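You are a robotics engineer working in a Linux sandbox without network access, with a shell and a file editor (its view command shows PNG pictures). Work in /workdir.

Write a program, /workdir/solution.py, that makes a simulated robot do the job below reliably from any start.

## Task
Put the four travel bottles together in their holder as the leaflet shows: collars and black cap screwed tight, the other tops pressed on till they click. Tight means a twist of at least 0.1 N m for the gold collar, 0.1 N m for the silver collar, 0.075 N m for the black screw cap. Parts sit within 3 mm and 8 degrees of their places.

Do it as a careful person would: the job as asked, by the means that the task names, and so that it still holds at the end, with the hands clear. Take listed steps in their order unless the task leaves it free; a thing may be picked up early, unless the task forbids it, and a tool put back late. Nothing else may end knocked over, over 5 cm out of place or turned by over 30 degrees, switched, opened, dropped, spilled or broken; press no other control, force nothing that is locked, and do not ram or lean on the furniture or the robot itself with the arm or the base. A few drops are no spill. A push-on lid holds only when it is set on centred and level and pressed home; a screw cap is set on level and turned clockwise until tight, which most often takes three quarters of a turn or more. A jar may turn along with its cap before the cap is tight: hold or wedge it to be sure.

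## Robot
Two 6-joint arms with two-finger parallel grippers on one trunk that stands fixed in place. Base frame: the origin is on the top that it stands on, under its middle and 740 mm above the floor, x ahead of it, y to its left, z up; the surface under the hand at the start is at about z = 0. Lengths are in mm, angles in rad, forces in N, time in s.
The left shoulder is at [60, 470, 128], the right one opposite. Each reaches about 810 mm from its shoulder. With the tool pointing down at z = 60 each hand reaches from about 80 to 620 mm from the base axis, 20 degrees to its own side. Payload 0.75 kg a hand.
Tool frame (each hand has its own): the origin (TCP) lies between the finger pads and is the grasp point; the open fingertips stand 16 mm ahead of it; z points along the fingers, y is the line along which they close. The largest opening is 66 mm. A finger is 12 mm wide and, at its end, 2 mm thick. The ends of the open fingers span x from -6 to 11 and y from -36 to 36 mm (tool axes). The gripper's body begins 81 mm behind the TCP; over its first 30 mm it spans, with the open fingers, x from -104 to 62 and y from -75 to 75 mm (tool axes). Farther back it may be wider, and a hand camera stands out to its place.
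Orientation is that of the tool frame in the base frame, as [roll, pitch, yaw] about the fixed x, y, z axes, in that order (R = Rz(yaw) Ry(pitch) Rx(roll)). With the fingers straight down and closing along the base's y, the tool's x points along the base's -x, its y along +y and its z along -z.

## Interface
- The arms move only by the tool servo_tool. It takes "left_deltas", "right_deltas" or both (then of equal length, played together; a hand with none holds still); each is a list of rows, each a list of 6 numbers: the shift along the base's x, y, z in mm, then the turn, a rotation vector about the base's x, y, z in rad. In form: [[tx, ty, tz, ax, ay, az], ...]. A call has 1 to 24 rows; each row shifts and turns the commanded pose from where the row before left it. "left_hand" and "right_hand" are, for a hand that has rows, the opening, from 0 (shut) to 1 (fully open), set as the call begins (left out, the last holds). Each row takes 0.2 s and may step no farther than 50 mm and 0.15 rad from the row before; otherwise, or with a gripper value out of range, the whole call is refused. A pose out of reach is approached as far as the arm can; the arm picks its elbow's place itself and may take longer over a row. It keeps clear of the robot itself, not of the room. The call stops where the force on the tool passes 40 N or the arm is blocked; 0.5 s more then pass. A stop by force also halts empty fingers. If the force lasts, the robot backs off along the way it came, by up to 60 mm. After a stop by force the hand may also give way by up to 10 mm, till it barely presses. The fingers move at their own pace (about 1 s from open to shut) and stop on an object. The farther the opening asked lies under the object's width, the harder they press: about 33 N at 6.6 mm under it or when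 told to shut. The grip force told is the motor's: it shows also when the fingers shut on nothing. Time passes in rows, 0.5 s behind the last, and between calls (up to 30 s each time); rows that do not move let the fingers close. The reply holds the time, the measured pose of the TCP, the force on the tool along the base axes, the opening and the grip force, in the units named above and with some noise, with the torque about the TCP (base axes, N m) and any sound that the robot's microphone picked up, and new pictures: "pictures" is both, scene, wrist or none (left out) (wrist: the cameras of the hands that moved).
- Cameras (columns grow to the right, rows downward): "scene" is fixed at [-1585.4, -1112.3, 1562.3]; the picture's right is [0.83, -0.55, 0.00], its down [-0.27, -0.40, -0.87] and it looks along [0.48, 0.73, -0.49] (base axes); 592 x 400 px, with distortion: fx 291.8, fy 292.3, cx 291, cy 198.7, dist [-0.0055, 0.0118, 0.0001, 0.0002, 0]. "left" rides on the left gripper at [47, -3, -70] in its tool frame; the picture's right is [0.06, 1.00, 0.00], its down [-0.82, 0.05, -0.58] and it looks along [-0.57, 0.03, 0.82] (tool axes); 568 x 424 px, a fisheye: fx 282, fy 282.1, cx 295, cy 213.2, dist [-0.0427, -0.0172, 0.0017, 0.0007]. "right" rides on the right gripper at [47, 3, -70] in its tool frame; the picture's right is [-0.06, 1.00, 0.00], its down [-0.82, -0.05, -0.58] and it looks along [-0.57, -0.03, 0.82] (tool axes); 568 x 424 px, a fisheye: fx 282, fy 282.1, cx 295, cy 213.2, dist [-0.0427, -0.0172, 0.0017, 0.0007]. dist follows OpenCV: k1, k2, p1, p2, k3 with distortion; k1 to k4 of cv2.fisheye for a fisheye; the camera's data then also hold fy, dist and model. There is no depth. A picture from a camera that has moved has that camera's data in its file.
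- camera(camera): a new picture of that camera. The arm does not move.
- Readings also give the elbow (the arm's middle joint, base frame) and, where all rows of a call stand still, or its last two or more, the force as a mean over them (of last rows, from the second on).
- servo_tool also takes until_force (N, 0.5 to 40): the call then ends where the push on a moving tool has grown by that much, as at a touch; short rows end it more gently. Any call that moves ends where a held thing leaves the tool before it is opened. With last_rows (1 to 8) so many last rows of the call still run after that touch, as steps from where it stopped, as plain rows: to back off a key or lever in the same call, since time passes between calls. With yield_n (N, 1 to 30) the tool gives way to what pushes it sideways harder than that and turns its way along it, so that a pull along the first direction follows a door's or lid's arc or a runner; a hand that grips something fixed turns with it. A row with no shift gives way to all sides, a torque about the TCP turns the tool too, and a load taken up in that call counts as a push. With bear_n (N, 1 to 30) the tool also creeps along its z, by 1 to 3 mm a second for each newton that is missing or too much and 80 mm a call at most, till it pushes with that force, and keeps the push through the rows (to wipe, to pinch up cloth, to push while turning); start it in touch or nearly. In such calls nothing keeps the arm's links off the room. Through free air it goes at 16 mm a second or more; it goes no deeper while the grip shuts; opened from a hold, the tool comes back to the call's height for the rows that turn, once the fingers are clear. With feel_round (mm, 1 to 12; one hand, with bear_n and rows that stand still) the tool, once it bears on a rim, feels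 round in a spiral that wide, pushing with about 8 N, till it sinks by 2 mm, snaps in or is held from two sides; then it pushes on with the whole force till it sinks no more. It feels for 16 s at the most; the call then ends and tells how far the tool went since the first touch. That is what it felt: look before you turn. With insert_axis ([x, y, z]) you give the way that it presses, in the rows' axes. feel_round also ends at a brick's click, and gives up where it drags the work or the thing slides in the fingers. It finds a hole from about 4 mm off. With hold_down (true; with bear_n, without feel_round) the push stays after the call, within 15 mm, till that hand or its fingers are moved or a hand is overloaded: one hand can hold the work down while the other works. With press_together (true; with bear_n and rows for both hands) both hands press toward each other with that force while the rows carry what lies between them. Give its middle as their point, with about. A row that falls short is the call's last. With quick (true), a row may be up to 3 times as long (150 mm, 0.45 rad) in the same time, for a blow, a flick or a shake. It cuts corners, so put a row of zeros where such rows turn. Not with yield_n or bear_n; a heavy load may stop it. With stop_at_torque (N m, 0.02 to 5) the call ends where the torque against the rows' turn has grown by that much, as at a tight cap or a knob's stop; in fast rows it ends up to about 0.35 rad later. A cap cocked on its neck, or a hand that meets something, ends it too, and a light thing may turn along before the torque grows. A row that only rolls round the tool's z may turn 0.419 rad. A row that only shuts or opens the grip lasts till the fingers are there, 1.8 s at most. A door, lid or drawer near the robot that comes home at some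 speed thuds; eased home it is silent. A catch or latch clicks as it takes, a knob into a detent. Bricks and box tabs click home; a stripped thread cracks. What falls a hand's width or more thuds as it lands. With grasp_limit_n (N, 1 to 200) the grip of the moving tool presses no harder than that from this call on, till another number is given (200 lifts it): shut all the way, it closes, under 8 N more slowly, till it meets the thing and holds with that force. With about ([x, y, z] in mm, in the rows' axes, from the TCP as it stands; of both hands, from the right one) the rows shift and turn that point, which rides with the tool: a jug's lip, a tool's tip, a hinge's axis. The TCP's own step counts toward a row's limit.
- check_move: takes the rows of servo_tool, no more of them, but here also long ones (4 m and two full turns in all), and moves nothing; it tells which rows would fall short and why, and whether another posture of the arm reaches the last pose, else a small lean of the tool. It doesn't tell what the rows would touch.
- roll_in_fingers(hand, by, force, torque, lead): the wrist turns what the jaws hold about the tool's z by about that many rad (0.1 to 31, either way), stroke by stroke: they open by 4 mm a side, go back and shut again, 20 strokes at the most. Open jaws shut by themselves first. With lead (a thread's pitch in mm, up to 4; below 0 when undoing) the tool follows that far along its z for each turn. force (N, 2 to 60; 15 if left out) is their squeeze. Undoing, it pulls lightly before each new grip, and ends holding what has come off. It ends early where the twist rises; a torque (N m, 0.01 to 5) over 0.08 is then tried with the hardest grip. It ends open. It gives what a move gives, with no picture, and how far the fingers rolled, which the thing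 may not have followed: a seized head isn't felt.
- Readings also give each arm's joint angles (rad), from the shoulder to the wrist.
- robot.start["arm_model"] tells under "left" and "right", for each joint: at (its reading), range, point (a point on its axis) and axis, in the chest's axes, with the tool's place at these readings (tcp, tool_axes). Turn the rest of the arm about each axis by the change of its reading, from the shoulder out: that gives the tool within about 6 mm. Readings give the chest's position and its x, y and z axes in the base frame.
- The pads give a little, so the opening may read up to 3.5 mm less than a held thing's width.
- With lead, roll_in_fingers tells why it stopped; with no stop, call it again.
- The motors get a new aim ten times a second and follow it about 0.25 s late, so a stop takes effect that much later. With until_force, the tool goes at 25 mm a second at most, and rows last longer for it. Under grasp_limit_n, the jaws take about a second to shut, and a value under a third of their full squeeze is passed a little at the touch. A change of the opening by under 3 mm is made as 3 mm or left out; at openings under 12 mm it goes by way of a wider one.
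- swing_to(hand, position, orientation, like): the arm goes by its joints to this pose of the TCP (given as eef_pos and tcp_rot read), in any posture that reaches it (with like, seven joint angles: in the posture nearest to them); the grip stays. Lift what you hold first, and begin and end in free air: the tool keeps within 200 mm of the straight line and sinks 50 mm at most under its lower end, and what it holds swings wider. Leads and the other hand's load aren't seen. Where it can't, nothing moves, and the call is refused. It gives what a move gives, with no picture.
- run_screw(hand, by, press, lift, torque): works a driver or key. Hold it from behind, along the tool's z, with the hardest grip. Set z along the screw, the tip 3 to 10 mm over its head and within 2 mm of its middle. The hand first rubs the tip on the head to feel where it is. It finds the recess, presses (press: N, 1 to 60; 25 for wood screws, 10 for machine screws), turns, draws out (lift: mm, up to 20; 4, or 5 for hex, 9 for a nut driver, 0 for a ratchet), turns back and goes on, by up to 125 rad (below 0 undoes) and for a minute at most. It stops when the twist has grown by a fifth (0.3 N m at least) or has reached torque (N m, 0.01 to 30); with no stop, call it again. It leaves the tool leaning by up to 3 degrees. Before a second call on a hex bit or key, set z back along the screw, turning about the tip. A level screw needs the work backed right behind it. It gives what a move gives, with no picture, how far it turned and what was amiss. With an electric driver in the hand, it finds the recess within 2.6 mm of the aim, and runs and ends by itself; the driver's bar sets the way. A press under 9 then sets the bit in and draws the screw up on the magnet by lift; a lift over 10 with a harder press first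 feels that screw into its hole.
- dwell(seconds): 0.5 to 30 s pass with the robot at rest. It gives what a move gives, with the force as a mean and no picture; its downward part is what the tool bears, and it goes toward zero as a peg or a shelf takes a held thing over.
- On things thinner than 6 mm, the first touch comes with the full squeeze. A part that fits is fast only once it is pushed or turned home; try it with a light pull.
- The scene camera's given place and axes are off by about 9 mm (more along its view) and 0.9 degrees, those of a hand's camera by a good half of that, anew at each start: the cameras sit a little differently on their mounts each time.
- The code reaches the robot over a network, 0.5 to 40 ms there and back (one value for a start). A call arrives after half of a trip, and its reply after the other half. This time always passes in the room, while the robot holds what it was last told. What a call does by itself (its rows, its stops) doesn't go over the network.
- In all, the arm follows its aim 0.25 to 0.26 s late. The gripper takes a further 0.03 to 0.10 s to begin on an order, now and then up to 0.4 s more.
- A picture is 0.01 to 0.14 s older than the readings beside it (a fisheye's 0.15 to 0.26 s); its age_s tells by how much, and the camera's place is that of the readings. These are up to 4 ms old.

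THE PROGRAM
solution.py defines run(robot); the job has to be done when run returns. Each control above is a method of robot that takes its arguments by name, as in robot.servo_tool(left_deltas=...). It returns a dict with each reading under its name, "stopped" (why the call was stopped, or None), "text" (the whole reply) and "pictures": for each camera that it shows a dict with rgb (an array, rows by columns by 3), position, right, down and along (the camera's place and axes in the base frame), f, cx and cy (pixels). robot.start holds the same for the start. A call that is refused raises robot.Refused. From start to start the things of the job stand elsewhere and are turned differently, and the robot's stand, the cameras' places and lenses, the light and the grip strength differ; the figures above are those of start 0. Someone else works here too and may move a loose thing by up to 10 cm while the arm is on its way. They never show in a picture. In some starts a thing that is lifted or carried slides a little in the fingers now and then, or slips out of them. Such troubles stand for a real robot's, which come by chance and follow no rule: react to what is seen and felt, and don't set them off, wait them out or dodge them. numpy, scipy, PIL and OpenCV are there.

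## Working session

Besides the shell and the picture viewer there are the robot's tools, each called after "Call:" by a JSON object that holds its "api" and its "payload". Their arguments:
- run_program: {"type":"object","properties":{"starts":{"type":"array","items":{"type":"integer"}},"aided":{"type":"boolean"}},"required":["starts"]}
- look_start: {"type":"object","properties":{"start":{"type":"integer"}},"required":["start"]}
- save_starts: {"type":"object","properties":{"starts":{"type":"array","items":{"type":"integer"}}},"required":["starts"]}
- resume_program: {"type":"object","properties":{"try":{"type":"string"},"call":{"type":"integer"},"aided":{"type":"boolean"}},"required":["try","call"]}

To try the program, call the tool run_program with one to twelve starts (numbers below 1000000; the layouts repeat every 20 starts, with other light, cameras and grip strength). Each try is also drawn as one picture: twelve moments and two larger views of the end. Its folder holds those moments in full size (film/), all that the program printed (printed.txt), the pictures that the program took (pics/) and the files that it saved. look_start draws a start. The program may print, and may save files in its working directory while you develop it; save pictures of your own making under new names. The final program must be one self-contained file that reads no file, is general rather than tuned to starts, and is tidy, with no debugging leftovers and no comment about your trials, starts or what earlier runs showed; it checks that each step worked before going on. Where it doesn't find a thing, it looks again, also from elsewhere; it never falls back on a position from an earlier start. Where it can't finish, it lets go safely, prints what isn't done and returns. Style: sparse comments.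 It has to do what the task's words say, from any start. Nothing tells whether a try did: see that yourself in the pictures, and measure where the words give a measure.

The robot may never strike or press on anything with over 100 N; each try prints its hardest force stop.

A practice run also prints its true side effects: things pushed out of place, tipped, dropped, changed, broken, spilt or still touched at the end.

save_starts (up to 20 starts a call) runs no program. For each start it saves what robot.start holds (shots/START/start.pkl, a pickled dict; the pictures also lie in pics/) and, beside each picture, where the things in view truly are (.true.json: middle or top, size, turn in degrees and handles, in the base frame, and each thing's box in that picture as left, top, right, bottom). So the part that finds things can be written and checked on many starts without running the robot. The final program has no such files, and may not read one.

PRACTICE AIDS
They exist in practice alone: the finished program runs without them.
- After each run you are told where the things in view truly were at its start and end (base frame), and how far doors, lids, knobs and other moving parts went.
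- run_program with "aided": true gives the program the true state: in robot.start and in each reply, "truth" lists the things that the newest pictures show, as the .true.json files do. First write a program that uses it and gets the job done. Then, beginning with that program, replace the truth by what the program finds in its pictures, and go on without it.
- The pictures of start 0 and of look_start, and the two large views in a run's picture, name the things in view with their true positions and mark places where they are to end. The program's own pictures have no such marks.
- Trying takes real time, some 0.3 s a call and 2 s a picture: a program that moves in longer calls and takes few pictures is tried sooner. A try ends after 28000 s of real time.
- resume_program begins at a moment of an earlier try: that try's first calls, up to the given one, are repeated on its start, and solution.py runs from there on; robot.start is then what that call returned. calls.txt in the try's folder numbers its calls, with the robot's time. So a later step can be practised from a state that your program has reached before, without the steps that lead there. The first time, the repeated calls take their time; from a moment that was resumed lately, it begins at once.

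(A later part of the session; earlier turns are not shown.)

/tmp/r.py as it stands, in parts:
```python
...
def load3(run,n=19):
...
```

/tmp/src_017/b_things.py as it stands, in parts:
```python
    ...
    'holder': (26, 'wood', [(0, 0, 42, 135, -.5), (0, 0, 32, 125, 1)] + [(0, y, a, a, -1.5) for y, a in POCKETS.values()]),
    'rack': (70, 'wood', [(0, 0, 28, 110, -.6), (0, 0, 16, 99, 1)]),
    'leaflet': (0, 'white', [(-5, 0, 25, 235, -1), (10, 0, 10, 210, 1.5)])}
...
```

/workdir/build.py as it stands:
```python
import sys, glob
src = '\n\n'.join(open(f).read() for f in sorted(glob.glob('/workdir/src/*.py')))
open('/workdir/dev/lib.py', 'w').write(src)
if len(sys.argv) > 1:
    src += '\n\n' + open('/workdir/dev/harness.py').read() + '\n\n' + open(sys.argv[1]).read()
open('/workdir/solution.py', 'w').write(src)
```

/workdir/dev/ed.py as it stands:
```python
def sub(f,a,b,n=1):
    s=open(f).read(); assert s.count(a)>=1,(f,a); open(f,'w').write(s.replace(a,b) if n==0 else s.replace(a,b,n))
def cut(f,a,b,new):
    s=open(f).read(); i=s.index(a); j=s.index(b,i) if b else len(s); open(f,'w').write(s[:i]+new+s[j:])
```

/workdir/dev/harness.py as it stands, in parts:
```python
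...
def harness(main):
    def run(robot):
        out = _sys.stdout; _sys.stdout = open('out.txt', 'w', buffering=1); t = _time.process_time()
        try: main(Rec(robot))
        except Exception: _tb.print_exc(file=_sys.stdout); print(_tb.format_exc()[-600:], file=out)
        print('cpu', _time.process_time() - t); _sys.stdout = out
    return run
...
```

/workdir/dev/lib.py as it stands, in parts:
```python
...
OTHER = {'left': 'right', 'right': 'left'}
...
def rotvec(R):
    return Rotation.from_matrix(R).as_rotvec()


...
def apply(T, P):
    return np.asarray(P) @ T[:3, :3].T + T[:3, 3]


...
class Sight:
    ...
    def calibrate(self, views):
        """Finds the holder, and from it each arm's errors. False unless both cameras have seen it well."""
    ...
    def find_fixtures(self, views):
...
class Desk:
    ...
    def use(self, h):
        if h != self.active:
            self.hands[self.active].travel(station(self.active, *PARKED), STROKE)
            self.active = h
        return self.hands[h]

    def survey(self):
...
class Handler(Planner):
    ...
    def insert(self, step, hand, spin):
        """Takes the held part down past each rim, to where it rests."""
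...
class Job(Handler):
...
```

View /tmp/o.png

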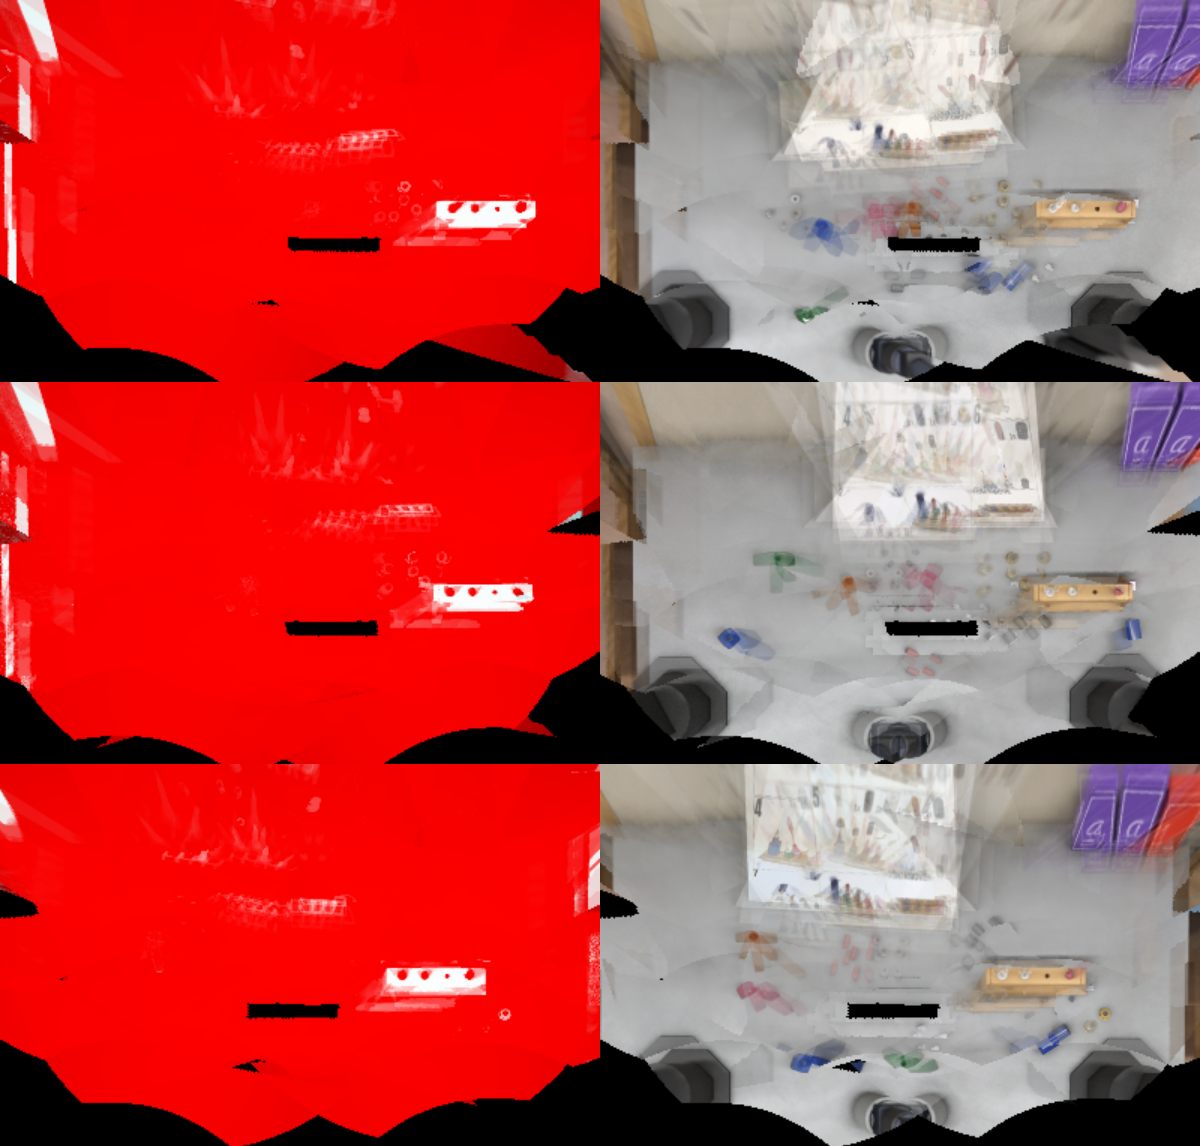

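```bash
cd /workdir && cat > dev/m_survey.py <<'E'
def main(robot):
    d = Job(robot); d.survey(); d.use(OTHER[d.active])
run = harness(main)
E
python build.py dev/m_survey.py; df -h /workdir | tail -1
```

```text
/dev/vda        252G  5.6G   76G   7% /
```

Call:
{"api": "run_program", "payload": {"starts": [20,21,22,23,24,25,26,27,29,30], "aided": true}}

```text
start 20: the program ran to its end; ended at 52 s after 19 calls; force stops 0; side effects: none; picture: runs/018_start20/film.png
truly, at the start (base frame, mm): spray bottle middle [425.0, -16.0, 37.0], turned 166.0 degrees; dropper bottle middle [235.0, 13.0, 34.0], turned 124.0 degrees; roller bottle middle [357.0, -87.0, 37.0], turned -92.0 degrees; dabber bottle middle [369.0, 64.0, 27.0], turned -19.0 degrees; spray pump middle [350.0, -303.0, 51.0], turned -90.0 degrees; pipette middle [350.0, -348.0, 49.0], turned -90.0 degrees; gold collar middle [553.0, -352.0, 7.0], turned 139.0 degrees; spray head middle [127.0, -56.0, 7.0], turned -122.0 degrees; blue cap middle [403.0, -427.0, 17.0], turned 68.0 degrees; silver collar middle [383.0, 147.0, 7.0], turned -143.0 degrees; red bulb middle [427.0, -186.0, 9.0], turned -10.0 degrees; roller ball middle [455.0, -284.0, 7.0], turned -92.0 degrees; black screw cap middle [347.0, -191.0, 11.0], turned -135.0 degrees; glass stopper middle [350.0, -438.0, 64.0], turned -90.0 degrees; bottle leaflet middle [599.0, -80.0, 133.0], turned -90.0 degrees
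truly, at the end (base frame, mm): spray bottle middle [425.0, -16.0, 37.0], turned 166.0 degrees; dropper bottle middle [235.0, 13.0, 34.0], turned 124.0 degrees; roller bottle middle [357.0, -87.0, 37.0], turned -92.0 degrees; dabber bottle middle [369.0, 64.0, 27.0], turned -19.0 degrees; gold collar middle [553.0, -352.0, 7.0], turned 139.0 degrees; spray head middle [127.0, -56.0, 7.0], turned -122.0 degrees; blue cap middle [403.0, -427.0, 17.0], turned 68.0 degrees; silver collar middle [383.0, 147.0, 7.0], turned -143.0 degrees; black screw cap middle [347.0, -191.0, 11.0], turned -135.0 degrees; glass stopper middle [350.0, -438.0, 64.0], turned -90.0 degrees

start 21: the program ran to its end; ended at 52 s after 19 calls; force stops 0; side effects: none; picture: runs/018_start21/film.png
truly, at the start (base frame, mm): spray bottle middle [237.0, 236.0, 37.0], turned 9.0 degrees; dropper bottle middle [324.0, 422.0, 34.0], turned 172.0 degrees; roller bottle middle [450.0, 288.0, 37.0], turned -4.0 degrees; dabber bottle middle [144.0, -2.0, 27.0], turned 150.0 degrees; spray pump middle [350.0, -153.0, 51.0], turned -90.0 degrees; pipette middle [350.0, -198.0, 49.0], turned -90.0 degrees; gold collar middle [129.0, 94.0, 7.0], turned -98.0 degrees; blue cap middle [359.0, 56.0, 17.0], turned -77.0 degrees; silver collar middle [436.0, -53.0, 7.0], turned -11.0 degrees; red bulb middle [295.0, 356.0, 9.0], turned 115.0 degrees; roller ball middle [259.0, -166.0, 7.0], turned 84.0 degrees; black screw cap middle [125.0, -336.0, 11.0], turned -167.0 degrees; glass stopper middle [350.0, -288.0, 64.0], turned -90.0 degrees; bottle leaflet middle [603.0, -15.0, 133.0], turned -89.0 degrees; perfume box middle [670.0, -340.0, 63.0], turned -89.0 degrees
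truly, at the end (base frame, mm): spray bottle middle [237.0, 236.0, 37.0], turned 9.0 degrees; dropper bottle middle [324.0, 422.0, 34.0], turned 172.0 degrees; roller bottle middle [450.0, 288.0, 37.0], turned -4.0 degrees; dabber bottle middle [144.0, -2.0, 27.0], turned 150.0 degrees; spray pump middle [350.0, -153.0, 51.0], turned -90.0 degrees; pipette middle [350.0, -198.0, 49.0], turned -90.0 degrees; gold collar middle [129.0, 94.0, 7.0], turned -98.0 degrees; spray head middle [65.0, -132.0, 7.0], turned -83.0 degrees; blue cap middle [359.0, 56.0, 17.0], turned -77.0 degrees; silver collar middle [436.0, -53.0, 7.0], turned -11.0 degrees; roller ball middle [259.0, -166.0, 7.0], turned 84.0 degrees; black screw cap middle [125.0, -336.0, 11.0], turned -167.0 degrees; glass stopper middle [350.0, -288.0, 64.0], turned -90.0 degrees

start 22: the program ran to its end; ended at 51 s after 19 calls; force stops 0; side effects: none; picture: runs/018_start22/film.png
truly, at the start (base frame, mm): spray bottle middle [124.0, 193.0, 37.0], turned 160.0 degrees; dropper bottle middle [123.0, -6.0, 34.0], turned 22.0 degrees; roller bottle middle [375.0, 295.0, 37.0], turned 6.0 degrees; dabber bottle middle [279.0, 296.0, 27.0], turned 120.0 degrees; spray pump middle [300.0, -203.0, 51.0], turned -90.0 degrees; pipette middle [300.0, -248.0, 49.0], turned -90.0 degrees; gold collar middle [227.0, -419.0, 7.0], turned 127.0 degrees; spray head middle [265.0, -333.0, 7.0], turned -33.0 degrees; blue cap middle [176.0, -305.0, 17.0], turned -57.0 degrees; silver collar middle [373.0, 25.0, 7.0], turned 80.0 degrees; red bulb middle [368.0, 104.0, 9.0], turned -15.0 degrees; roller ball middle [173.0, -77.0, 7.0], turned -85.0 degrees; black screw cap middle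 [403.0, -162.0, 11.0], turned -134.0 degrees; glass stopper middle [300.0, -338.0, 64.0], turned -90.0 degrees; bottle leaflet middle [540.0, 95.0, 133.0], turned -93.0 degrees; perfume box middle [620.0, -390.0, 63.0], turned -89.0 degrees
truly, at the end (base frame, mm): spray bottle middle [124.0, 193.0, 37.0], turned 160.0 degrees; dropper bottle middle [123.0, -6.0, 34.0], turned 22.0 degrees; roller bottle middle [375.0, 295.0, 37.0], turned 6.0 degrees; dabber bottle middle [279.0, 296.0, 27.0], turned 120.0 degrees; spray pump middle [300.0, -203.0, 51.0], turned -90.0 degrees; pipette middle [300.0, -248.0, 49.0], turned -90.0 degrees; gold collar middle [227.0, -419.0, 7.0], turned 127.0 degrees; spray head middle [265.0, -333.0, 7.0], turned -33.0 degrees; blue cap middle [176.0, -305.0, 17.0], turned -57.0 degrees; silver collar middle [373.0, 25.0, 7.0], turned 80.0 degrees; red bulb middle [368.0, 104.0, 9.0], turned -15.0 degrees; roller ball middle [173.0, -77.0, 7.0], turned -85.0 degrees; black screw cap middle [403.0, -162.0, 11.0], turned -134.0 degrees; glass stopper middle [300.0, -338.0, 64.0], turned -90.0 degrees; perfume box middle [620.0, -468.0, 63.0], turned -92.0 degrees; perfume box middle [620.0, -546.0, 55.0], turned -88.0 degrees

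start 23: the program ran to its end; ended at 52 s after 19 calls; force stops 0; side effects: none; picture: runs/018_start23/film.png
truly, at the start (base frame, mm): spray bottle middle [343.0, 204.0, 37.0], turned 26.0 degrees; dropper bottle middle [235.0, -44.0, 34.0], turned -22.0 degrees; roller bottle middle [508.0, 406.0, 37.0], turned 130.0 degrees; dabber bottle middle [97.0, 148.0, 27.0], turned 44.0 degrees; spray pump middle [350.0, -153.0, 51.0], turned -90.0 degrees; pipette middle [350.0, -198.0, 49.0], turned -90.0 degrees; gold collar middle [448.0, -223.0, 7.0], turned 179.0 degrees; spray head middle [439.0, -22.0, 7.0], turned 18.0 degrees; blue cap middle [240.0, -188.0, 17.0], turned 11.0 degrees; silver collar middle [378.0, 37.0, 7.0], turned 57.0 degrees; red bulb middle [442.0, 397.0, 9.0], turned -149.0 degrees; roller ball middle [414.0, -235.0, 7.0], turned 40.0 degrees; black screw cap middle [382.0, 104.0, 11.0], turned 154.0 degrees; glass stopper middle [350.0, -288.0, 64.0], turned -90.0 degrees; bottle leaflet middle [587.0, 50.0, 133.0], turned -95.0 degrees
truly, at the end (base frame, mm): spray bottle middle [343.0, 204.0, 37.0], turned 26.0 degrees; dropper bottle middle [235.0, -44.0, 34.0], turned -22.0 degrees; roller bottle middle [508.0, 406.0, 37.0], turned 130.0 degrees; dabber bottle middle [97.0, 148.0, 27.0], turned 44.0 degrees; spray pump middle [350.0, -153.0, 51.0], turned -90.0 degrees; pipette middle [350.0, -198.0, 49.0], turned -90.0 degrees; gold collar middle [448.0, -223.0, 7.0], turned 179.0 degrees; spray head middle [439.0, -22.0, 7.0], turned 18.0 degrees; blue cap middle [240.0, -188.0, 17.0], turned 11.0 degrees; silver collar middle [378.0, 37.0, 7.0], turned 57.0 degrees; black screw cap middle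 [382.0, 104.0, 11.0], turned 154.0 degrees

start 24: the program ran to its end; ended at 51 s after 19 calls; force stops 0; side effects: none; picture: runs/018_start24/film.png
truly, at the start (base frame, mm): spray bottle middle [427.0, 373.0, 37.0], turned 100.0 degrees; dropper bottle middle [392.0, 34.0, 34.0], turned 173.0 degrees; roller bottle middle [237.0, 369.0, 37.0], turned -156.0 degrees; dabber bottle middle [244.0, 248.0, 27.0], turned 168.0 degrees; spray pump middle [350.0, -152.0, 51.0], turned -90.0 degrees; pipette middle [350.0, -197.0, 49.0], turned -90.0 degrees; gold collar middle [169.0, 28.0, 7.0], turned 47.0 degrees; spray head middle [528.0, -217.0, 7.0], turned 150.0 degrees; blue cap middle [450.0, -90.0, 17.0], turned -35.0 degrees; silver collar middle [340.0, -42.0, 7.0], turned 28.0 degrees; red bulb middle [409.0, 452.0, 9.0], turned -78.0 degrees; roller ball middle [217.0, -39.0, 7.0], turned 52.0 degrees; black screw cap middle [276.0, -333.0, 11.0], turned -73.0 degrees; glass stopper middle [350.0, -287.0, 64.0], turned -90.0 degrees; bottle leaflet middle [599.0, 70.0, 133.0], turned -90.0 degrees
truly, at the end (base frame, mm): spray bottle middle [427.0, 373.0, 37.0], turned 100.0 degrees; dropper bottle middle [392.0, 34.0, 34.0], turned 173.0 degrees; dabber bottle middle [244.0, 248.0, 27.0], turned 168.0 degrees; spray pump middle [350.0, -152.0, 51.0], turned -90.0 degrees; pipette middle [350.0, -197.0, 49.0], turned -90.0 degrees; gold collar middle [169.0, 28.0, 7.0], turned 47.0 degrees; spray head middle [528.0, -217.0, 7.0], turned 150.0 degrees; blue cap middle [450.0, -90.0, 17.0], turned -35.0 degrees; silver collar middle [340.0, -42.0, 7.0], turned 28.0 degrees; red bulb middle [409.0, 452.0, 9.0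], turned -78.0 degrees; roller ball middle [217.0, -39.0, 7.0], turned 52.0 degrees; black screw cap middle [276.0, -333.0, 11.0], turned -73.0 degrees; glass stopper middle [350.0, -287.0, 64.0], turned -90.0 degrees

start 25: the program ran to its end; ended at 51 s after 19 calls; force stops 0; side effects: none; picture: runs/018_start25/film.png
truly, at the start (base frame, mm): spray bottle middle [395.0, 60.0, 37.0], turned -126.0 degrees; dropper bottle middle [187.0, 201.0, 34.0], turned 22.0 degrees; roller bottle middle [149.0, 330.0, 37.0], turned 144.0 degrees; dabber bottle middle [193.0, 26.0, 27.0], turned -110.0 degrees; spray pump middle [350.0, -253.0, 51.0], turned -90.0 degrees; pipette middle [350.0, -298.0, 49.0], turned -90.0 degrees; gold collar middle [170.0, -27.0, 7.0], turned 89.0 degrees; spray head middle [177.0, -143.0, 7.0], turned -149.0 degrees; blue cap middle [369.0, -156.0, 17.0], turned 167.0 degrees; silver collar middle [306.0, 243.0, 7.0], turned -10.0 degrees; red bulb middle [247.0, 181.0, 9.0], turned -49.0 degrees; roller ball middle [247.0, -352.0, 7.0], turned -45.0 degrees; black screw cap middle [496.0, -345.0, 11.0], turned -32.0 degrees; glass stopper middle [350.0, -388.0, 64.0], turned -90.0 degrees; bottle leaflet middle [573.0, -69.0, 133.0], turned -87.0 degrees
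truly, at the end (base frame, mm): spray bottle middle [395.0, 60.0, 37.0], turned -126.0 degrees; dropper bottle middle [187.0, 201.0, 34.0], turned 22.0 degrees; roller bottle middle [149.0, 330.0, 37.0], turned 144.0 degrees; dabber bottle middle [193.0, 26.0, 27.0], turned -110.0 degrees; spray pump middle [350.0, -253.0, 51.0], turned -90.0 degrees; pipette middle [350.0, -298.0, 49.0], turned -90.0 degrees; gold collar middle [170.0, -27.0, 7.0], turned 89.0 degrees; spray head middle [177.0, -143.0, 7.0], turned -149.0 degrees; blue cap middle [369.0, -156.0, 17.0], turned 167.0 degrees; silver collar middle [306.0, 243.0, 7.0], turned -10.0 degrees; red bulb middle [247.0, 181.0, 9.0], turned -49.0 degrees; roller ball middle [247.0, -352.0, 7.0], turned -45.0 degrees; black screw cap middle [496.0, -345.0, 11.0], turned -32.0 degrees; glass stopper middle [350.0, -388.0, 64.0], turned -90.0 degrees

start 26: the program ran to its end; ended at 51 s after 19 calls; force stops 0; side effects: none; picture: runs/018_start26/film.png
truly, at the start (base frame, mm): spray bottle middle [265.0, 157.0, 37.0], turned -113.0 degrees; dropper bottle middle [86.0, 183.0, 34.0], turned 123.0 degrees; roller bottle middle [304.0, -22.0, 37.0], turned 84.0 degrees; dabber bottle middle [301.0, 44.0, 27.0], turned -1.0 degrees; spray pump middle [300.0, -303.0, 51.0], turned -90.0 degrees; pipette middle [300.0, -348.0, 49.0], turned -90.0 degrees; gold collar middle [344.0, -226.0, 7.0], turned -143.0 degrees; spray head middle [292.0, -94.0, 7.0], turned -52.0 degrees; blue cap middle [167.0, -215.0, 17.0], turned 140.0 degrees; silver collar middle [311.0, 229.0, 7.0], turned 138.0 degrees; red bulb middle [355.0, -67.0, 9.0], turned -129.0 degrees; roller ball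 middle [174.0, -274.0, 7.0], turned 47.0 degrees; black screw cap middle [157.0, -10.0, 11.0], turned -95.0 degrees; glass stopper middle [300.0, -438.0, 64.0], turned -90.0 degrees; bottle leaflet middle [518.0, 14.0, 133.0], turned -86.0 degrees
truly, at the end (base frame, mm): spray bottle middle [265.0, 157.0, 37.0], turned -113.0 degrees; dropper bottle middle [86.0, 183.0, 34.0], turned 123.0 degrees; roller bottle middle [304.0, -22.0, 37.0], turned 84.0 degrees; dabber bottle middle [301.0, 44.0, 27.0], turned -1.0 degrees; spray pump middle [300.0, -303.0, 51.0], turned -90.0 degrees; pipette middle [300.0, -348.0, 49.0], turned -90.0 degrees; gold collar middle [344.0, -226.0, 7.0], turned -143.0 degrees; spray head middle [292.0, -94.0, 7.0], turned -52.0 degrees; blue cap middle [167.0, -215.0, 17.0], turned 140.0 degrees; silver collar middle [311.0, 229.0, 7.0], turned 138.0 degrees; red bulb middle [355.0, -67.0, 9.0], turned -129.0 degrees; roller ball middle [174.0, -274.0, 7.0], turned 47.0 degrees; black screw cap middle [157.0, -10.0, 11.0], turned -95.0 degrees; glass stopper middle [300.0, -438.0, 64.0], turned -90.0 degrees; perfume box middle [620.0, -490.0, 63.0], turned -89.0 degrees; perfume box middle [620.0, -568.0, 63.0], turned -92.0 degrees

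start 27: the program ran to its end; ended at 52 s after 19 calls; force stops 0; side effects: none; picture: runs/018_start27/film.png
truly, at the start (base frame, mm): spray bottle middle [295.0, 356.0, 37.0], turned 131.0 degrees; dropper bottle middle [353.0, 4.0, 34.0], turned -24.0 degrees; roller bottle middle [179.0, 307.0, 37.0], turned -55.0 degrees; dabber bottle middle [239.0, -101.0, 27.0], turned 12.0 degrees; spray pump middle [350.0, -253.0, 51.0], turned -90.0 degrees; pipette middle [350.0, -298.0, 49.0], turned -90.0 degrees; gold collar middle [225.0, -354.0, 7.0], turned 102.0 degrees; spray head middle [392.0, -303.0, 7.0], turned -63.0 degrees; blue cap middle [387.0, -195.0, 17.0], turned 100.0 degrees; silver collar middle [178.0, -95.0, 7.0], turned 170.0 degrees; red bulb middle [239.0, 102.0, 9.0], turned 158.0 degrees; roller ball middle [406.0, -94.0, 7.0], turned -123.0 degrees; black screw cap middle [239.0, -43.0, 11.0], turned 84.0 degrees; glass stopper middle [350.0, -388.0, 64.0], turned -90.0 degrees; bottle leaflet middle [575.0, 5.0, 133.0], turned -83.0 degrees
truly, at the end (base frame, mm): dropper bottle middle [353.0, 4.0, 34.0], turned -24.0 degrees; roller bottle middle [179.0, 307.0, 37.0], turned -55.0 degrees; dabber bottle middle [239.0, -101.0, 27.0], turned 12.0 degrees; spray pump middle [350.0, -253.0, 51.0], turned -90.0 degrees; pipette middle [350.0, -298.0, 49.0], turned -90.0 degrees; gold collar middle [225.0, -354.0, 7.0], turned 102.0 degrees; blue cap middle [387.0, -195.0, 17.0], turned 100.0 degrees; silver collar middle [178.0, -95.0, 7.0], turned 170.0 degrees; red bulb middle [239.0, 102.0, 9.0], turned 158.0 degrees; roller ball middle [406.0, -94.0, 7.0], turned -123.0 degrees; black screw cap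 middle [239.0, -43.0, 11.0], turned 84.0 degrees; glass stopper middle [350.0, -388.0, 64.0], turned -90.0 degrees

start 29: the program ran to its end; ended at 51 s after 19 calls; force stops 0; side effects: none; picture: runs/018_start29/film.png
truly, at the start (base frame, mm): spray bottle middle [264.0, 329.0, 37.0], turned -110.0 degrees; dropper bottle middle [364.0, 298.0, 34.0], turned -175.0 degrees; roller bottle middle [413.0, 318.0, 37.0], turned 10.0 degrees; dabber bottle middle [342.0, 232.0, 27.0], turned -107.0 degrees; spray pump middle [350.0, -153.0, 51.0], turned -90.0 degrees; pipette middle [350.0, -198.0, 49.0], turned -90.0 degrees; gold collar middle [53.0, -141.0, 7.0], turned 51.0 degrees; spray head middle [107.0, -185.0, 7.0], turned 35.0 degrees; blue cap middle [369.0, 51.0, 17.0], turned -127.0 degrees; silver collar middle [419.0, 130.0, 7.0], turned -37.0 degrees; red bulb middle [212.0, 227.0, 9.0], turned 33.0 degrees; roller ball middle [441.0, 23.0, 7.0], turned -140.0 degrees; black screw cap middle [277.0, -231.0, 11.0], turned -104.0 degrees; glass stopper middle [350.0, -288.0, 64.0], turned -90.0 degrees; bottle leaflet middle [580.0, 50.0, 133.0], turned -94.0 degrees
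truly, at the end (base frame, mm): spray bottle middle [264.0, 329.0, 37.0], turned -110.0 degrees; dropper bottle middle [364.0, 298.0, 34.0], turned -175.0 degrees; roller bottle middle [413.0, 318.0, 37.0], turned 10.0 degrees; dabber bottle middle [342.0, 232.0, 27.0], turned -107.0 degrees; spray pump middle [350.0, -153.0, 51.0], turned -90.0 degrees; pipette middle [350.0, -198.0, 49.0], turned -90.0 degrees; gold collar middle [53.0, -141.0, 7.0], turned 51.0 degrees; spray head middle [107.0, -185.0, 7.0], turned 35.0 degrees; blue cap middle [369.0, 51.0, 17.0], turned -127.0 degrees; silver collar middle [419.0, 130.0, 7.0], turned -37.0 degrees; red bulb middle [212.0, 227.0, 9.0], turned 33.0 degrees; roller ball middle [441.0, 23.0, 7.0], turned -140.0 degrees; black screw cap middle [277.0, -231.0, 11.0], turned -104.0 degrees

start 30: the program ran to its end; ended at 52 s after 19 calls; force stops 0; side effects: none; picture: runs/018_start30/film.png
truly, at the start (base frame, mm): spray bottle middle [248.0, 466.0, 37.0], turned 15.0 degrees; dropper bottle middle [328.0, 304.0, 34.0], turned -85.0 degrees; roller bottle middle [333.0, 59.0, 37.0], turned 55.0 degrees; dabber bottle middle [78.0, 49.0, 27.0], turned 57.0 degrees; spray pump middle [300.0, -152.0, 51.0], turned -90.0 degrees; pipette middle [300.0, -197.0, 49.0], turned -90.0 degrees; gold collar middle [123.0, 158.0, 7.0], turned 119.0 degrees; spray head middle [397.0, -124.0, 7.0], turned -132.0 degrees; blue cap middle [384.0, -260.0, 17.0], turned -86.0 degrees; silver collar middle [401.0, 343.0, 7.0], turned -147.0 degrees; red bulb middle [272.0, 274.0, 9.0], turned -144.0 degrees; roller ball middle [315.0, -88.0, 7.0], turned 162.0 degrees; glass stopper middle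 [300.0, -287.0, 64.0], turned -90.0 degrees; perfume box middle [620.0, -418.0, 63.0], turned -92.0 degrees; perfume box middle [620.0, -496.0, 55.0], turned -88.0 degrees; perfume box middle [620.0, -340.0, 63.0], turned -89.0 degrees
truly, at the end (base frame, mm): spray bottle middle [248.0, 466.0, 37.0], turned 15.0 degrees; dropper bottle middle [328.0, 304.0, 34.0], turned -85.0 degrees; roller bottle middle [333.0, 59.0, 37.0], turned 55.0 degrees; dabber bottle middle [78.0, 49.0, 27.0], turned 57.0 degrees; spray pump middle [300.0, -152.0, 51.0], turned -90.0 degrees; pipette middle [300.0, -197.0, 49.0], turned -90.0 degrees; gold collar middle [123.0, 158.0, 7.0], turned 119.0 degrees; spray head middle [397.0, -124.0, 7.0], turned -132.0 degrees; blue cap middle [384.0, -260.0, 17.0], turned -86.0 degrees; silver collar middle [401.0, 343.0, 7.0], turned -147.0 degrees; red bulb middle [272.0, 274.0, 9.0], turned -144.0 degrees; black screw cap middle [138.0, -175.0, 11.0], turned 121.0 degrees; glass stopper middle [300.0, -287.0, 64.0], turned -90.0 degrees; perfume box middle [620.0, -496.0, 55.0], turned -88.0 degrees; perfume box middle [620.0, -418.0, 63.0], turned -92.0 degrees; perfume box middle [620.0, -340.0, 63.0], turned -89.0 degrees
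```

Call:
{"api": "run_program", "payload": {"starts": [31,33,35,36,38,39], "aided": true}}

```text
start 31: the program ran to its end; ended at 51 s after 19 calls; force stops 0; side effects: none; picture: runs/019_start31/film.png
truly, at the start (base frame, mm): spray bottle middle [231.0, 231.0, 37.0], turned 109.0 degrees; dropper bottle middle [83.0, 89.0, 34.0], turned 32.0 degrees; roller bottle middle [472.0, 44.0, 37.0], turned 58.0 degrees; dabber bottle middle [325.0, 447.0, 27.0], turned 22.0 degrees; spray pump middle [350.0, -203.0, 51.0], turned -90.0 degrees; pipette middle [350.0, -248.0, 49.0], turned -90.0 degrees; gold collar middle [186.0, -67.0, 7.0], turned 95.0 degrees; spray head middle [299.0, -326.0, 7.0], turned -137.0 degrees; blue cap middle [421.0, -102.0, 17.0], turned -173.0 degrees; silver collar middle [342.0, -38.0, 7.0], turned 165.0 degrees; red bulb middle [342.0, 45.0, 9.0], turned 143.0 degrees; roller ball middle [458.0, -197.0, 7.0], turned -122.0 degrees; black screw cap middle [172.0, -261.0, 11.0], turned -123.0 degrees; glass stopper middle [350.0, -338.0, 64.0], turned -90.0 degrees; bottle leaflet middle [602.0, 22.0, 133.0], turned -91.0 degrees
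truly, at the end (base frame, mm): spray bottle middle [231.0, 231.0, 37.0], turned 109.0 degrees; dropper bottle middle [83.0, 89.0, 34.0], turned 32.0 degrees; roller bottle middle [472.0, 44.0, 37.0], turned 58.0 degrees; dabber bottle middle [325.0, 447.0, 27.0], turned 22.0 degrees; spray pump middle [350.0, -203.0, 51.0], turned -90.0 degrees; gold collar middle [186.0, -67.0, 7.0], turned 95.0 degrees; spray head middle [299.0, -326.0, 7.0], turned -137.0 degrees; blue cap middle [421.0, -102.0, 17.0], turned -173.0 degrees; silver collar middle [342.0, -38.0, 7.0], turned 165.0 degrees; red bulb middle [342.0, 45.0, 9.0], turned 143.0 degrees; black screw cap middle [172.0, -261.0, 11.0], turned -123.0 degrees

start 33: the program ran to its end; ended at 52 s after 19 calls; force stops 0; side effects: none; picture: runs/019_start33/film.png
truly, at the start (base frame, mm): spray bottle middle [376.0, 277.0, 37.0], turned 96.0 degrees; dropper bottle middle [434.0, 254.0, 34.0], turned 47.0 degrees; dabber bottle middle [319.0, 218.0, 27.0], turned -146.0 degrees; spray pump middle [350.0, -203.0, 51.0], turned -90.0 degrees; pipette middle [350.0, -248.0, 49.0], turned -90.0 degrees; gold collar middle [476.0, -310.0, 7.0], turned -95.0 degrees; spray head middle [226.0, -337.0, 7.0], turned 128.0 degrees; silver collar middle [352.0, 31.0, 7.0], turned 141.0 degrees; red bulb middle [159.0, 31.0, 9.0], turned 84.0 degrees; roller ball middle [399.0, -94.0, 7.0], turned -92.0 degrees; black screw cap middle [361.0, -40.0, 11.0], turned 120.0 degrees; glass stopper middle [350.0, -338.0, 64.0], turned -90.0 degrees; bottle leaflet middle [563.0, 3.0, 133.0], turned -92.0 degrees
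truly, at the end (base frame, mm): spray bottle middle [376.0, 277.0, 37.0], turned 96.0 degrees; dropper bottle middle [434.0, 254.0, 34.0], turned 47.0 degrees; roller bottle middle [99.0, 130.0, 37.0], turned 81.0 degrees; dabber bottle middle [319.0, 218.0, 27.0], turned -146.0 degrees; spray pump middle [350.0, -203.0, 51.0], turned -90.0 degrees; pipette middle [350.0, -248.0, 49.0], turned -90.0 degrees; gold collar middle [476.0, -310.0, 7.0], turned -95.0 degrees; spray head middle [226.0, -337.0, 7.0], turned 128.0 degrees; blue cap middle [104.0, 7.0, 17.0], turned 113.0 degrees; silver collar middle [352.0, 31.0, 7.0], turned 141.0 degrees; roller ball middle [399.0, -94.0, 7.0], turned -92.0 degrees; black screw cap middle [361.0, -40.0, 11.0], turned 120.0 degrees

start 35: the program ran to its end; ended at 53 s after 19 calls; force stops 0; side effects: none; picture: runs/019_start35/film.png
truly, at the start (base frame, mm): spray bottle middle [207.0, 336.0, 37.0], turned 169.0 degrees; dropper bottle middle [143.0, 102.0, 34.0], turned 129.0 degrees; roller bottle middle [297.0, 348.0, 37.0], turned 114.0 degrees; dabber bottle middle [190.0, 25.0, 27.0], turned 79.0 degrees; spray pump middle [350.0, -252.0, 51.0], turned -90.0 degrees; pipette middle [350.0, -297.0, 49.0], turned -90.0 degrees; gold collar middle [120.0, -282.0, 7.0], turned 158.0 degrees; spray head middle [363.0, -149.0, 7.0], turned -117.0 degrees; blue cap middle [313.0, -504.0, 17.0], turned -49.0 degrees; silver collar middle [339.0, -56.0, 7.0], turned -131.0 degrees; red bulb middle [418.0, 125.0, 9.0], turned -34.0 degrees; roller ball middle [439.0, -91.0, 7.0], turned -123.0 degrees; black screw cap middle [524.0, -367.0, 11.0], turned 43.0 degrees; glass stopper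 middle [350.0, -387.0, 64.0], turned -90.0 degrees; bottle leaflet middle [589.0, -81.0, 133.0], turned -91.0 degrees; perfume box middle [670.0, -440.0, 63.0], turned -89.0 degrees
truly, at the end (base frame, mm): spray bottle middle [207.0, 336.0, 37.0], turned 169.0 degrees; dropper bottle middle [143.0, 102.0, 34.0], turned 129.0 degrees; roller bottle middle [297.0, 348.0, 37.0], turned 114.0 degrees; dabber bottle middle [190.0, 25.0, 27.0], turned 79.0 degrees; spray pump middle [350.0, -252.0, 51.0], turned -90.0 degrees; pipette middle [350.0, -297.0, 49.0], turned -90.0 degrees; gold collar middle [120.0, -282.0, 7.0], turned 158.0 degrees; spray head middle [363.0, -149.0, 7.0], turned -117.0 degrees; blue cap middle [313.0, -504.0, 17.0], turned -49.0 degrees; silver collar middle [339.0, -56.0, 7.0], turned -131.0 degrees; red bulb middle [418.0, 125.0, 9.0], turned -34.0 degrees; roller ball middle [439.0, -91.0, 7.0], turned -123.0 degrees; black screw cap middle [524.0, -367.0, 11.0], turned 43.0 degrees; glass stopper middle [350.0, -387.0, 64.0], turned -90.0 degrees

start 36: the program ran to its end; ended at 52 s after 19 calls; force stops 0; side effects: none; picture: runs/019_start36/film.png
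truly, at the start (base frame, mm): spray bottle middle [268.0, 239.0, 37.0], turned -104.0 degrees; dropper bottle middle [208.0, -10.0, 34.0], turned -152.0 degrees; roller bottle middle [254.0, 63.0, 37.0], turned -173.0 degrees; dabber bottle middle [406.0, 99.0, 27.0], turned -62.0 degrees; spray pump middle [350.0, -353.0, 51.0], turned -90.0 degrees; pipette middle [350.0, -398.0, 49.0], turned -90.0 degrees; gold collar middle [147.0, -103.0, 7.0], turned 171.0 degrees; spray head middle [215.0, -497.0, 7.0], turned 103.0 degrees; blue cap middle [200.0, -271.0, 17.0], turned 180.0 degrees; silver collar middle [233.0, 156.0, 7.0], turned 17.0 degrees; red bulb middle [401.0, -55.0, 9.0], turned -106.0 degrees; roller ball middle [262.0, -370.0, 7.0], turned 94.0 degrees; black screw cap middle [380.0, -2.0, 11.0], turned -62.0 degrees; glass stopper middle [350.0, -488.0, 64.0], turned -90.0 degrees; bottle leaflet middle [605.0, -50.0, 133.0], turned -91.0 degrees
truly, at the end (base frame, mm): spray bottle middle [268.0, 239.0, 37.0], turned -104.0 degrees; dropper bottle middle [208.0, -10.0, 34.0], turned -152.0 degrees; roller bottle middle [254.0, 63.0, 37.0], turned -173.0 degrees; dabber bottle middle [406.0, 99.0, 27.0], turned -62.0 degrees; spray pump middle [350.0, -353.0, 51.0], turned -90.0 degrees; gold collar middle [147.0, -103.0, 7.0], turned 171.0 degrees; spray head middle [215.0, -497.0, 7.0], turned 103.0 degrees; blue cap middle [200.0, -271.0, 17.0], turned 180.0 degrees; silver collar middle [233.0, 156.0, 7.0], turned 17.0 degrees; red bulb middle [401.0, -55.0, 9.0], turned -106.0 degrees; roller ball middle [262.0, -370.0, 7.0], turned 94.0 degrees; black screw cap middle [380.0, -2.0, 11.0], turned -62.0 degrees; glass stopper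 middle [350.0, -488.0, 64.0], turned -90.0 degrees

start 38: the program ran to its end; ended at 52 s after 19 calls; force stops 0; side effects: none; picture: runs/019_start38/film.png
truly, at the start (base frame, mm): spray bottle middle [216.0, 223.0, 37.0], turned 34.0 degrees; dropper bottle middle [354.0, 323.0, 34.0], turned -166.0 degrees; roller bottle middle [282.0, -130.0, 37.0], turned 114.0 degrees; dabber bottle middle [57.0, 147.0, 27.0], turned 131.0 degrees; spray pump middle [250.0, -253.0, 51.0], turned -90.0 degrees; pipette middle [250.0, -298.0, 49.0], turned -90.0 degrees; gold collar middle [272.0, -496.0, 7.0], turned 171.0 degrees; blue cap middle [11.0, -305.0, 17.0], turned 129.0 degrees; silver collar middle [277.0, -43.0, 7.0], turned -140.0 degrees; red bulb middle [241.0, 80.0, 9.0], turned -7.0 degrees; roller ball middle [339.0, -114.0, 7.0], turned -140.0 degrees; black screw cap middle [106.0, -288.0, 11.0], turned 50.0 degrees; glass stopper middle [250.0, -388.0, 64.0], turned -90.0 degrees; perfume box middle [570.0, -440.0, 63.0], turned -89.0 degrees; perfume box middle [570.0, -518.0, 63.0], turned -92.0 degrees; perfume box middle [570.0, -596.0, 55.0], turned -88.0 degrees
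truly, at the end (base frame, mm): spray bottle middle [216.0, 223.0, 37.0], turned 34.0 degrees; dropper bottle middle [354.0, 323.0, 34.0], turned -166.0 degrees; roller bottle middle [282.0, -130.0, 37.0], turned 114.0 degrees; dabber bottle middle [57.0, 147.0, 27.0], turned 131.0 degrees; spray pump middle [250.0, -253.0, 51.0], turned -90.0 degrees; pipette middle [250.0, -298.0, 49.0], turned -90.0 degrees; gold collar middle [272.0, -496.0, 7.0], turned 171.0 degrees; spray head middle [89.0, -59.0, 7.0], turned 21.0 degrees; blue cap middle [11.0, -305.0, 17.0], turned 129.0 degrees; silver collar middle [277.0, -43.0, 7.0], turned -140.0 degrees; red bulb middle [241.0, 80.0, 9.0], turned -7.0 degrees; roller ball middle [339.0, -114.0, 7.0], turned -140.0 degrees; black screw cap middle [106.0, -288.0, 11.0], turned 50.0 degrees; glass stopper middle [250.0, -388.0, 64.0], turned -90.0 degrees; perfume box middle [570.0, -440.0, 63.0], turned -89.0 degrees; perfume box middle [570.0, -518.0, 63.0], turned -92.0 degrees

start 39: the program ran to its end; ended at 51 s after 19 calls; force stops 0; side effects: none; picture: runs/019_start39/film.png
truly, at the start (base frame, mm): spray bottle middle [360.0, 330.0, 37.0], turned -144.0 degrees; dropper bottle middle [274.0, 301.0, 34.0], turned -149.0 degrees; roller bottle middle [504.0, 321.0, 37.0], turned -52.0 degrees; dabber bottle middle [60.0, 95.0, 27.0], turned -126.0 degrees; spray pump middle [300.0, -203.0, 51.0], turned -90.0 degrees; pipette middle [300.0, -248.0, 49.0], turned -90.0 degrees; gold collar middle [469.0, -317.0, 7.0], turned 173.0 degrees; spray head middle [166.0, -291.0, 7.0], turned 137.0 degrees; blue cap middle [179.0, -55.0, 17.0], turned 102.0 degrees; silver collar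 middle [401.0, -62.0, 7.0], turned -34.0 degrees; roller ball middle [303.0, 48.0, 7.0], turned -29.0 degrees; black screw cap middle [193.0, -162.0, 11.0], turned 147.0 degrees; glass stopper middle [300.0, -338.0, 64.0], turned -90.0 degrees; bottle leaflet middle [556.0, -71.0, 133.0], turned -90.0 degrees; perfume box middle [620.0, -390.0, 63.0], turned -89.0 degrees
truly, at the end (base frame, mm): spray bottle middle [360.0, 330.0, 37.0], turned -144.0 degrees; dropper bottle middle [274.0, 301.0, 34.0], turned -149.0 degrees; roller bottle middle [504.0, 321.0, 37.0], turned -52.0 degrees; dabber bottle middle [60.0, 95.0, 27.0], turned -126.0 degrees; spray pump middle [300.0, -203.0, 51.0], turned -90.0 degrees; pipette middle [300.0, -248.0, 49.0], turned -90.0 degrees; spray head middle [166.0, -291.0, 7.0], turned 137.0 degrees; blue cap middle [179.0, -55.0, 17.0], turned 102.0 degrees; silver collar middle [401.0, -62.0, 7.0], turned -34.0 degrees; red bulb middle [51.0, 254.0, 9.0], turned 44.0 degrees; roller ball middle [303.0, 48.0, 7.0], turned -29.0 degrees; black screw cap middle [193.0, -162.0, 11.0], turned 147.0 degrees; glass stopper middle [300.0, -338.0, 64.0], turned -90.0 degrees; perfume box middle [620.0, -468.0, 63.0], turned -92.0 degrees; perfume box middle [620.0, -546.0, 55.0], turned -88.0 degrees; perfume box middle [620.0, -390.0, 63.0], turned -89.0 degrees
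```

```bash
cd /workdir && python - <<'E'
import sys,re; sys.path.insert(0,'dev')
from ed import *
sub('src/b_things.py',"[(0, 0, 28, 110, -.6), (0, 0, 16, 99, 1)]","[(8, 0, 24, 110, -.8), (0, 0, 16, 99, 1), (0, 0, 7, 80, .2)]")
E
python build.py dev/m_job.py; cat > /tmp/a.py <<'E'
import sys; sys.path.insert(0,'/workdir/dev'); sys.path.insert(0,'/tmp')
from rp import *
from r import load3
ALL=[f'018_start{s}' for s in (20,21,22,23,24,25,26,27,29,30)]+[f'019_start{s}' for s in (31,33,35,36,38,39)]+['016_start28','016_start12','015_start14','015_start17']+[f'016_start{s}' for s in (2,3,4,5,6,7)]+['015_start0','015_start1','007_start8','007_start9']
if __name__=='__main__':
  for run in ALL[int(sys.argv[1])::int(sys.argv[2])]:
    sg,V,tr=load3(run); t=time.time()
    print(run,sg.calibrate(V),sg.find_fixtures(V),'%.1fs'%(time.time()-t),sg.holder.T[:2,3].round(),end=' ')
    if sg.rack.T is not None: print('rack',(apply(sg.rack.T,[0,67.5,0])[:2]-tr['spray pump']['centre'][:2]).round(),end=' ')
    if sg.leaflet.T is not None: print('leaf',(apply(sg.leaflet.T,[96.5,0,0])[:2]-tr['bottle leaflet']['centre'][:2]).round(),np.degrees(rotvec(sg.leaflet.T[:3,:3])[2]).round(1),tr['bottle leaflet']['yaw']+90,end='')
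    print(flush=True)
    pickle.dump((sg,V,tr),open(f'/tmp/sg_{run}.pkl','wb'))
E
(OMP_NUM_THREADS=1 python /tmp/a.py 0 2 > /tmp/a0.txt 2>&1 & OMP_NUM_THREADS=1 python /tmp/a.py 1 2 > /tmp/a1.txt 2>&1; wait); cat /tmp/a0.txt /tmp/a1.txt
```

```text
018_start20 True True 3.6s [289. -76.] rack [1. 5.] leaf [2. 8.] 0.0 0.0
018_start22 True True 3.5s [236.  17.] rack [-6. -3.] leaf [ 0. -2.] -2.0 -3.0
018_start24 True True 3.6s [290.  73.] rack [1. 4.] leaf [4. 5.] 0.0 0.0
018_start26 True True 3.5s [242. -85.] rack [ 0. -4.] leaf [ 4. -4.] 4.0 4.0
018_start29 True True 3.6s [285.  70.] rack [-5.  2.] leaf [-1.  0.] -4.0 -4.0
019_start31 True True 3.8s [289.  21.] rack [-0.  2.] leaf [2. 2.] 0.0 -1.0
019_start35 True True 3.7s [287. -30.] rack [-3.  0.] leaf [-0.  0.] 0.0 -1.0
019_start38 True True 3.6s [189. -28.] rack [-1.  4.] leaf [2. 1.] 4.0 3.0
016_start28 True True 3.6s [288. -29.] rack [-2.  2.] leaf [-1. -0.] -2.0 -1.0
015_start14 True True 3.7s [287. -29.] rack [-2.  2.] leaf [-2.  6.] 0.0 0.0
016_start2 True True 3.7s [236.  17.] rack [-5. -3.] leaf [ 0. -6.] -4.0 -3.0
016_start4 True True 3.7s [290.  73.] rack [2. 6.] leaf [4. 5.] 0.0 0.0
016_start6 True True 3.7s [241. -84.] rack [ 0. -4.] leaf [  4. -10.] 4.0 4.0
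015_start0 True True 3.6s [290. -76.] rack [2. 6.] leaf [2. 8.] 0.0 0.0
007_start8 True True 3.7s [289. -30.] rack [-2.  1.] leaf [2. 6.] -2.0 -1.0
018_start21 True True 3.6s [291.  67.] rack [-1. -2.] leaf [ 4. -3.] 0.0 1.0
018_start23 True True 3.6s [285.  69.] rack [-4.  1.] leaf [-2. -3.] -4.0 -5.0
018_start25 True True 3.6s [295. -30.] rack [6. 1.] leaf [9. 0.] 2.0 3.0
018_start27 True True 3.6s [294. -30.] rack [4. 1.] leaf [7. 5.] 8.0 7.0
018_start30 True True 3.6s [238.  70.] rack [-2.  0.] leaf [0. 2.] 0.0 0.0
019_start33 True True 3.7s [281.  22.] rack [-8.  4.] leaf [-5.  6.] -2.0 -2.0
019_start36 True True 3.6s [ 289. -137.] rack [-6. -7.] leaf [  4. -13.] -2.0 -1.0
019_start39 True True 3.7s [238.  19.] rack [-2. -0.] leaf [-0. -1.] 0.0 0.0
016_start12 True True 3.6s [237. -79.] rack [-3.  2.] leaf [-2.  2.] 0.0 0.0
015_start17 True True 3.7s [234.  66.] rack [-9. -5.] leaf [-2. -6.] 0.0 1.0
016_start3 True True 3.7s [285.  70.] rack [-5.  1.] leaf [-2.  0.] -4.0 -5.0
016_start5 True True 3.7s [295. -30.] rack [6. 1.] leaf [9. 4.] 4.0 3.0
016_start7 True True 3.7s [294. -30.] rack [4. 0.] leaf [7. 5.] 8.0 7.0
015_start1 True True 3.7s [292.  67.] rack [-1. -2.] leaf [ 4. -6.] 0.0 1.0
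007_start9 True True 3.7s [285.  71.] rack [-5.  3.] leaf [-1.  3.] -4.0 -4.0
```

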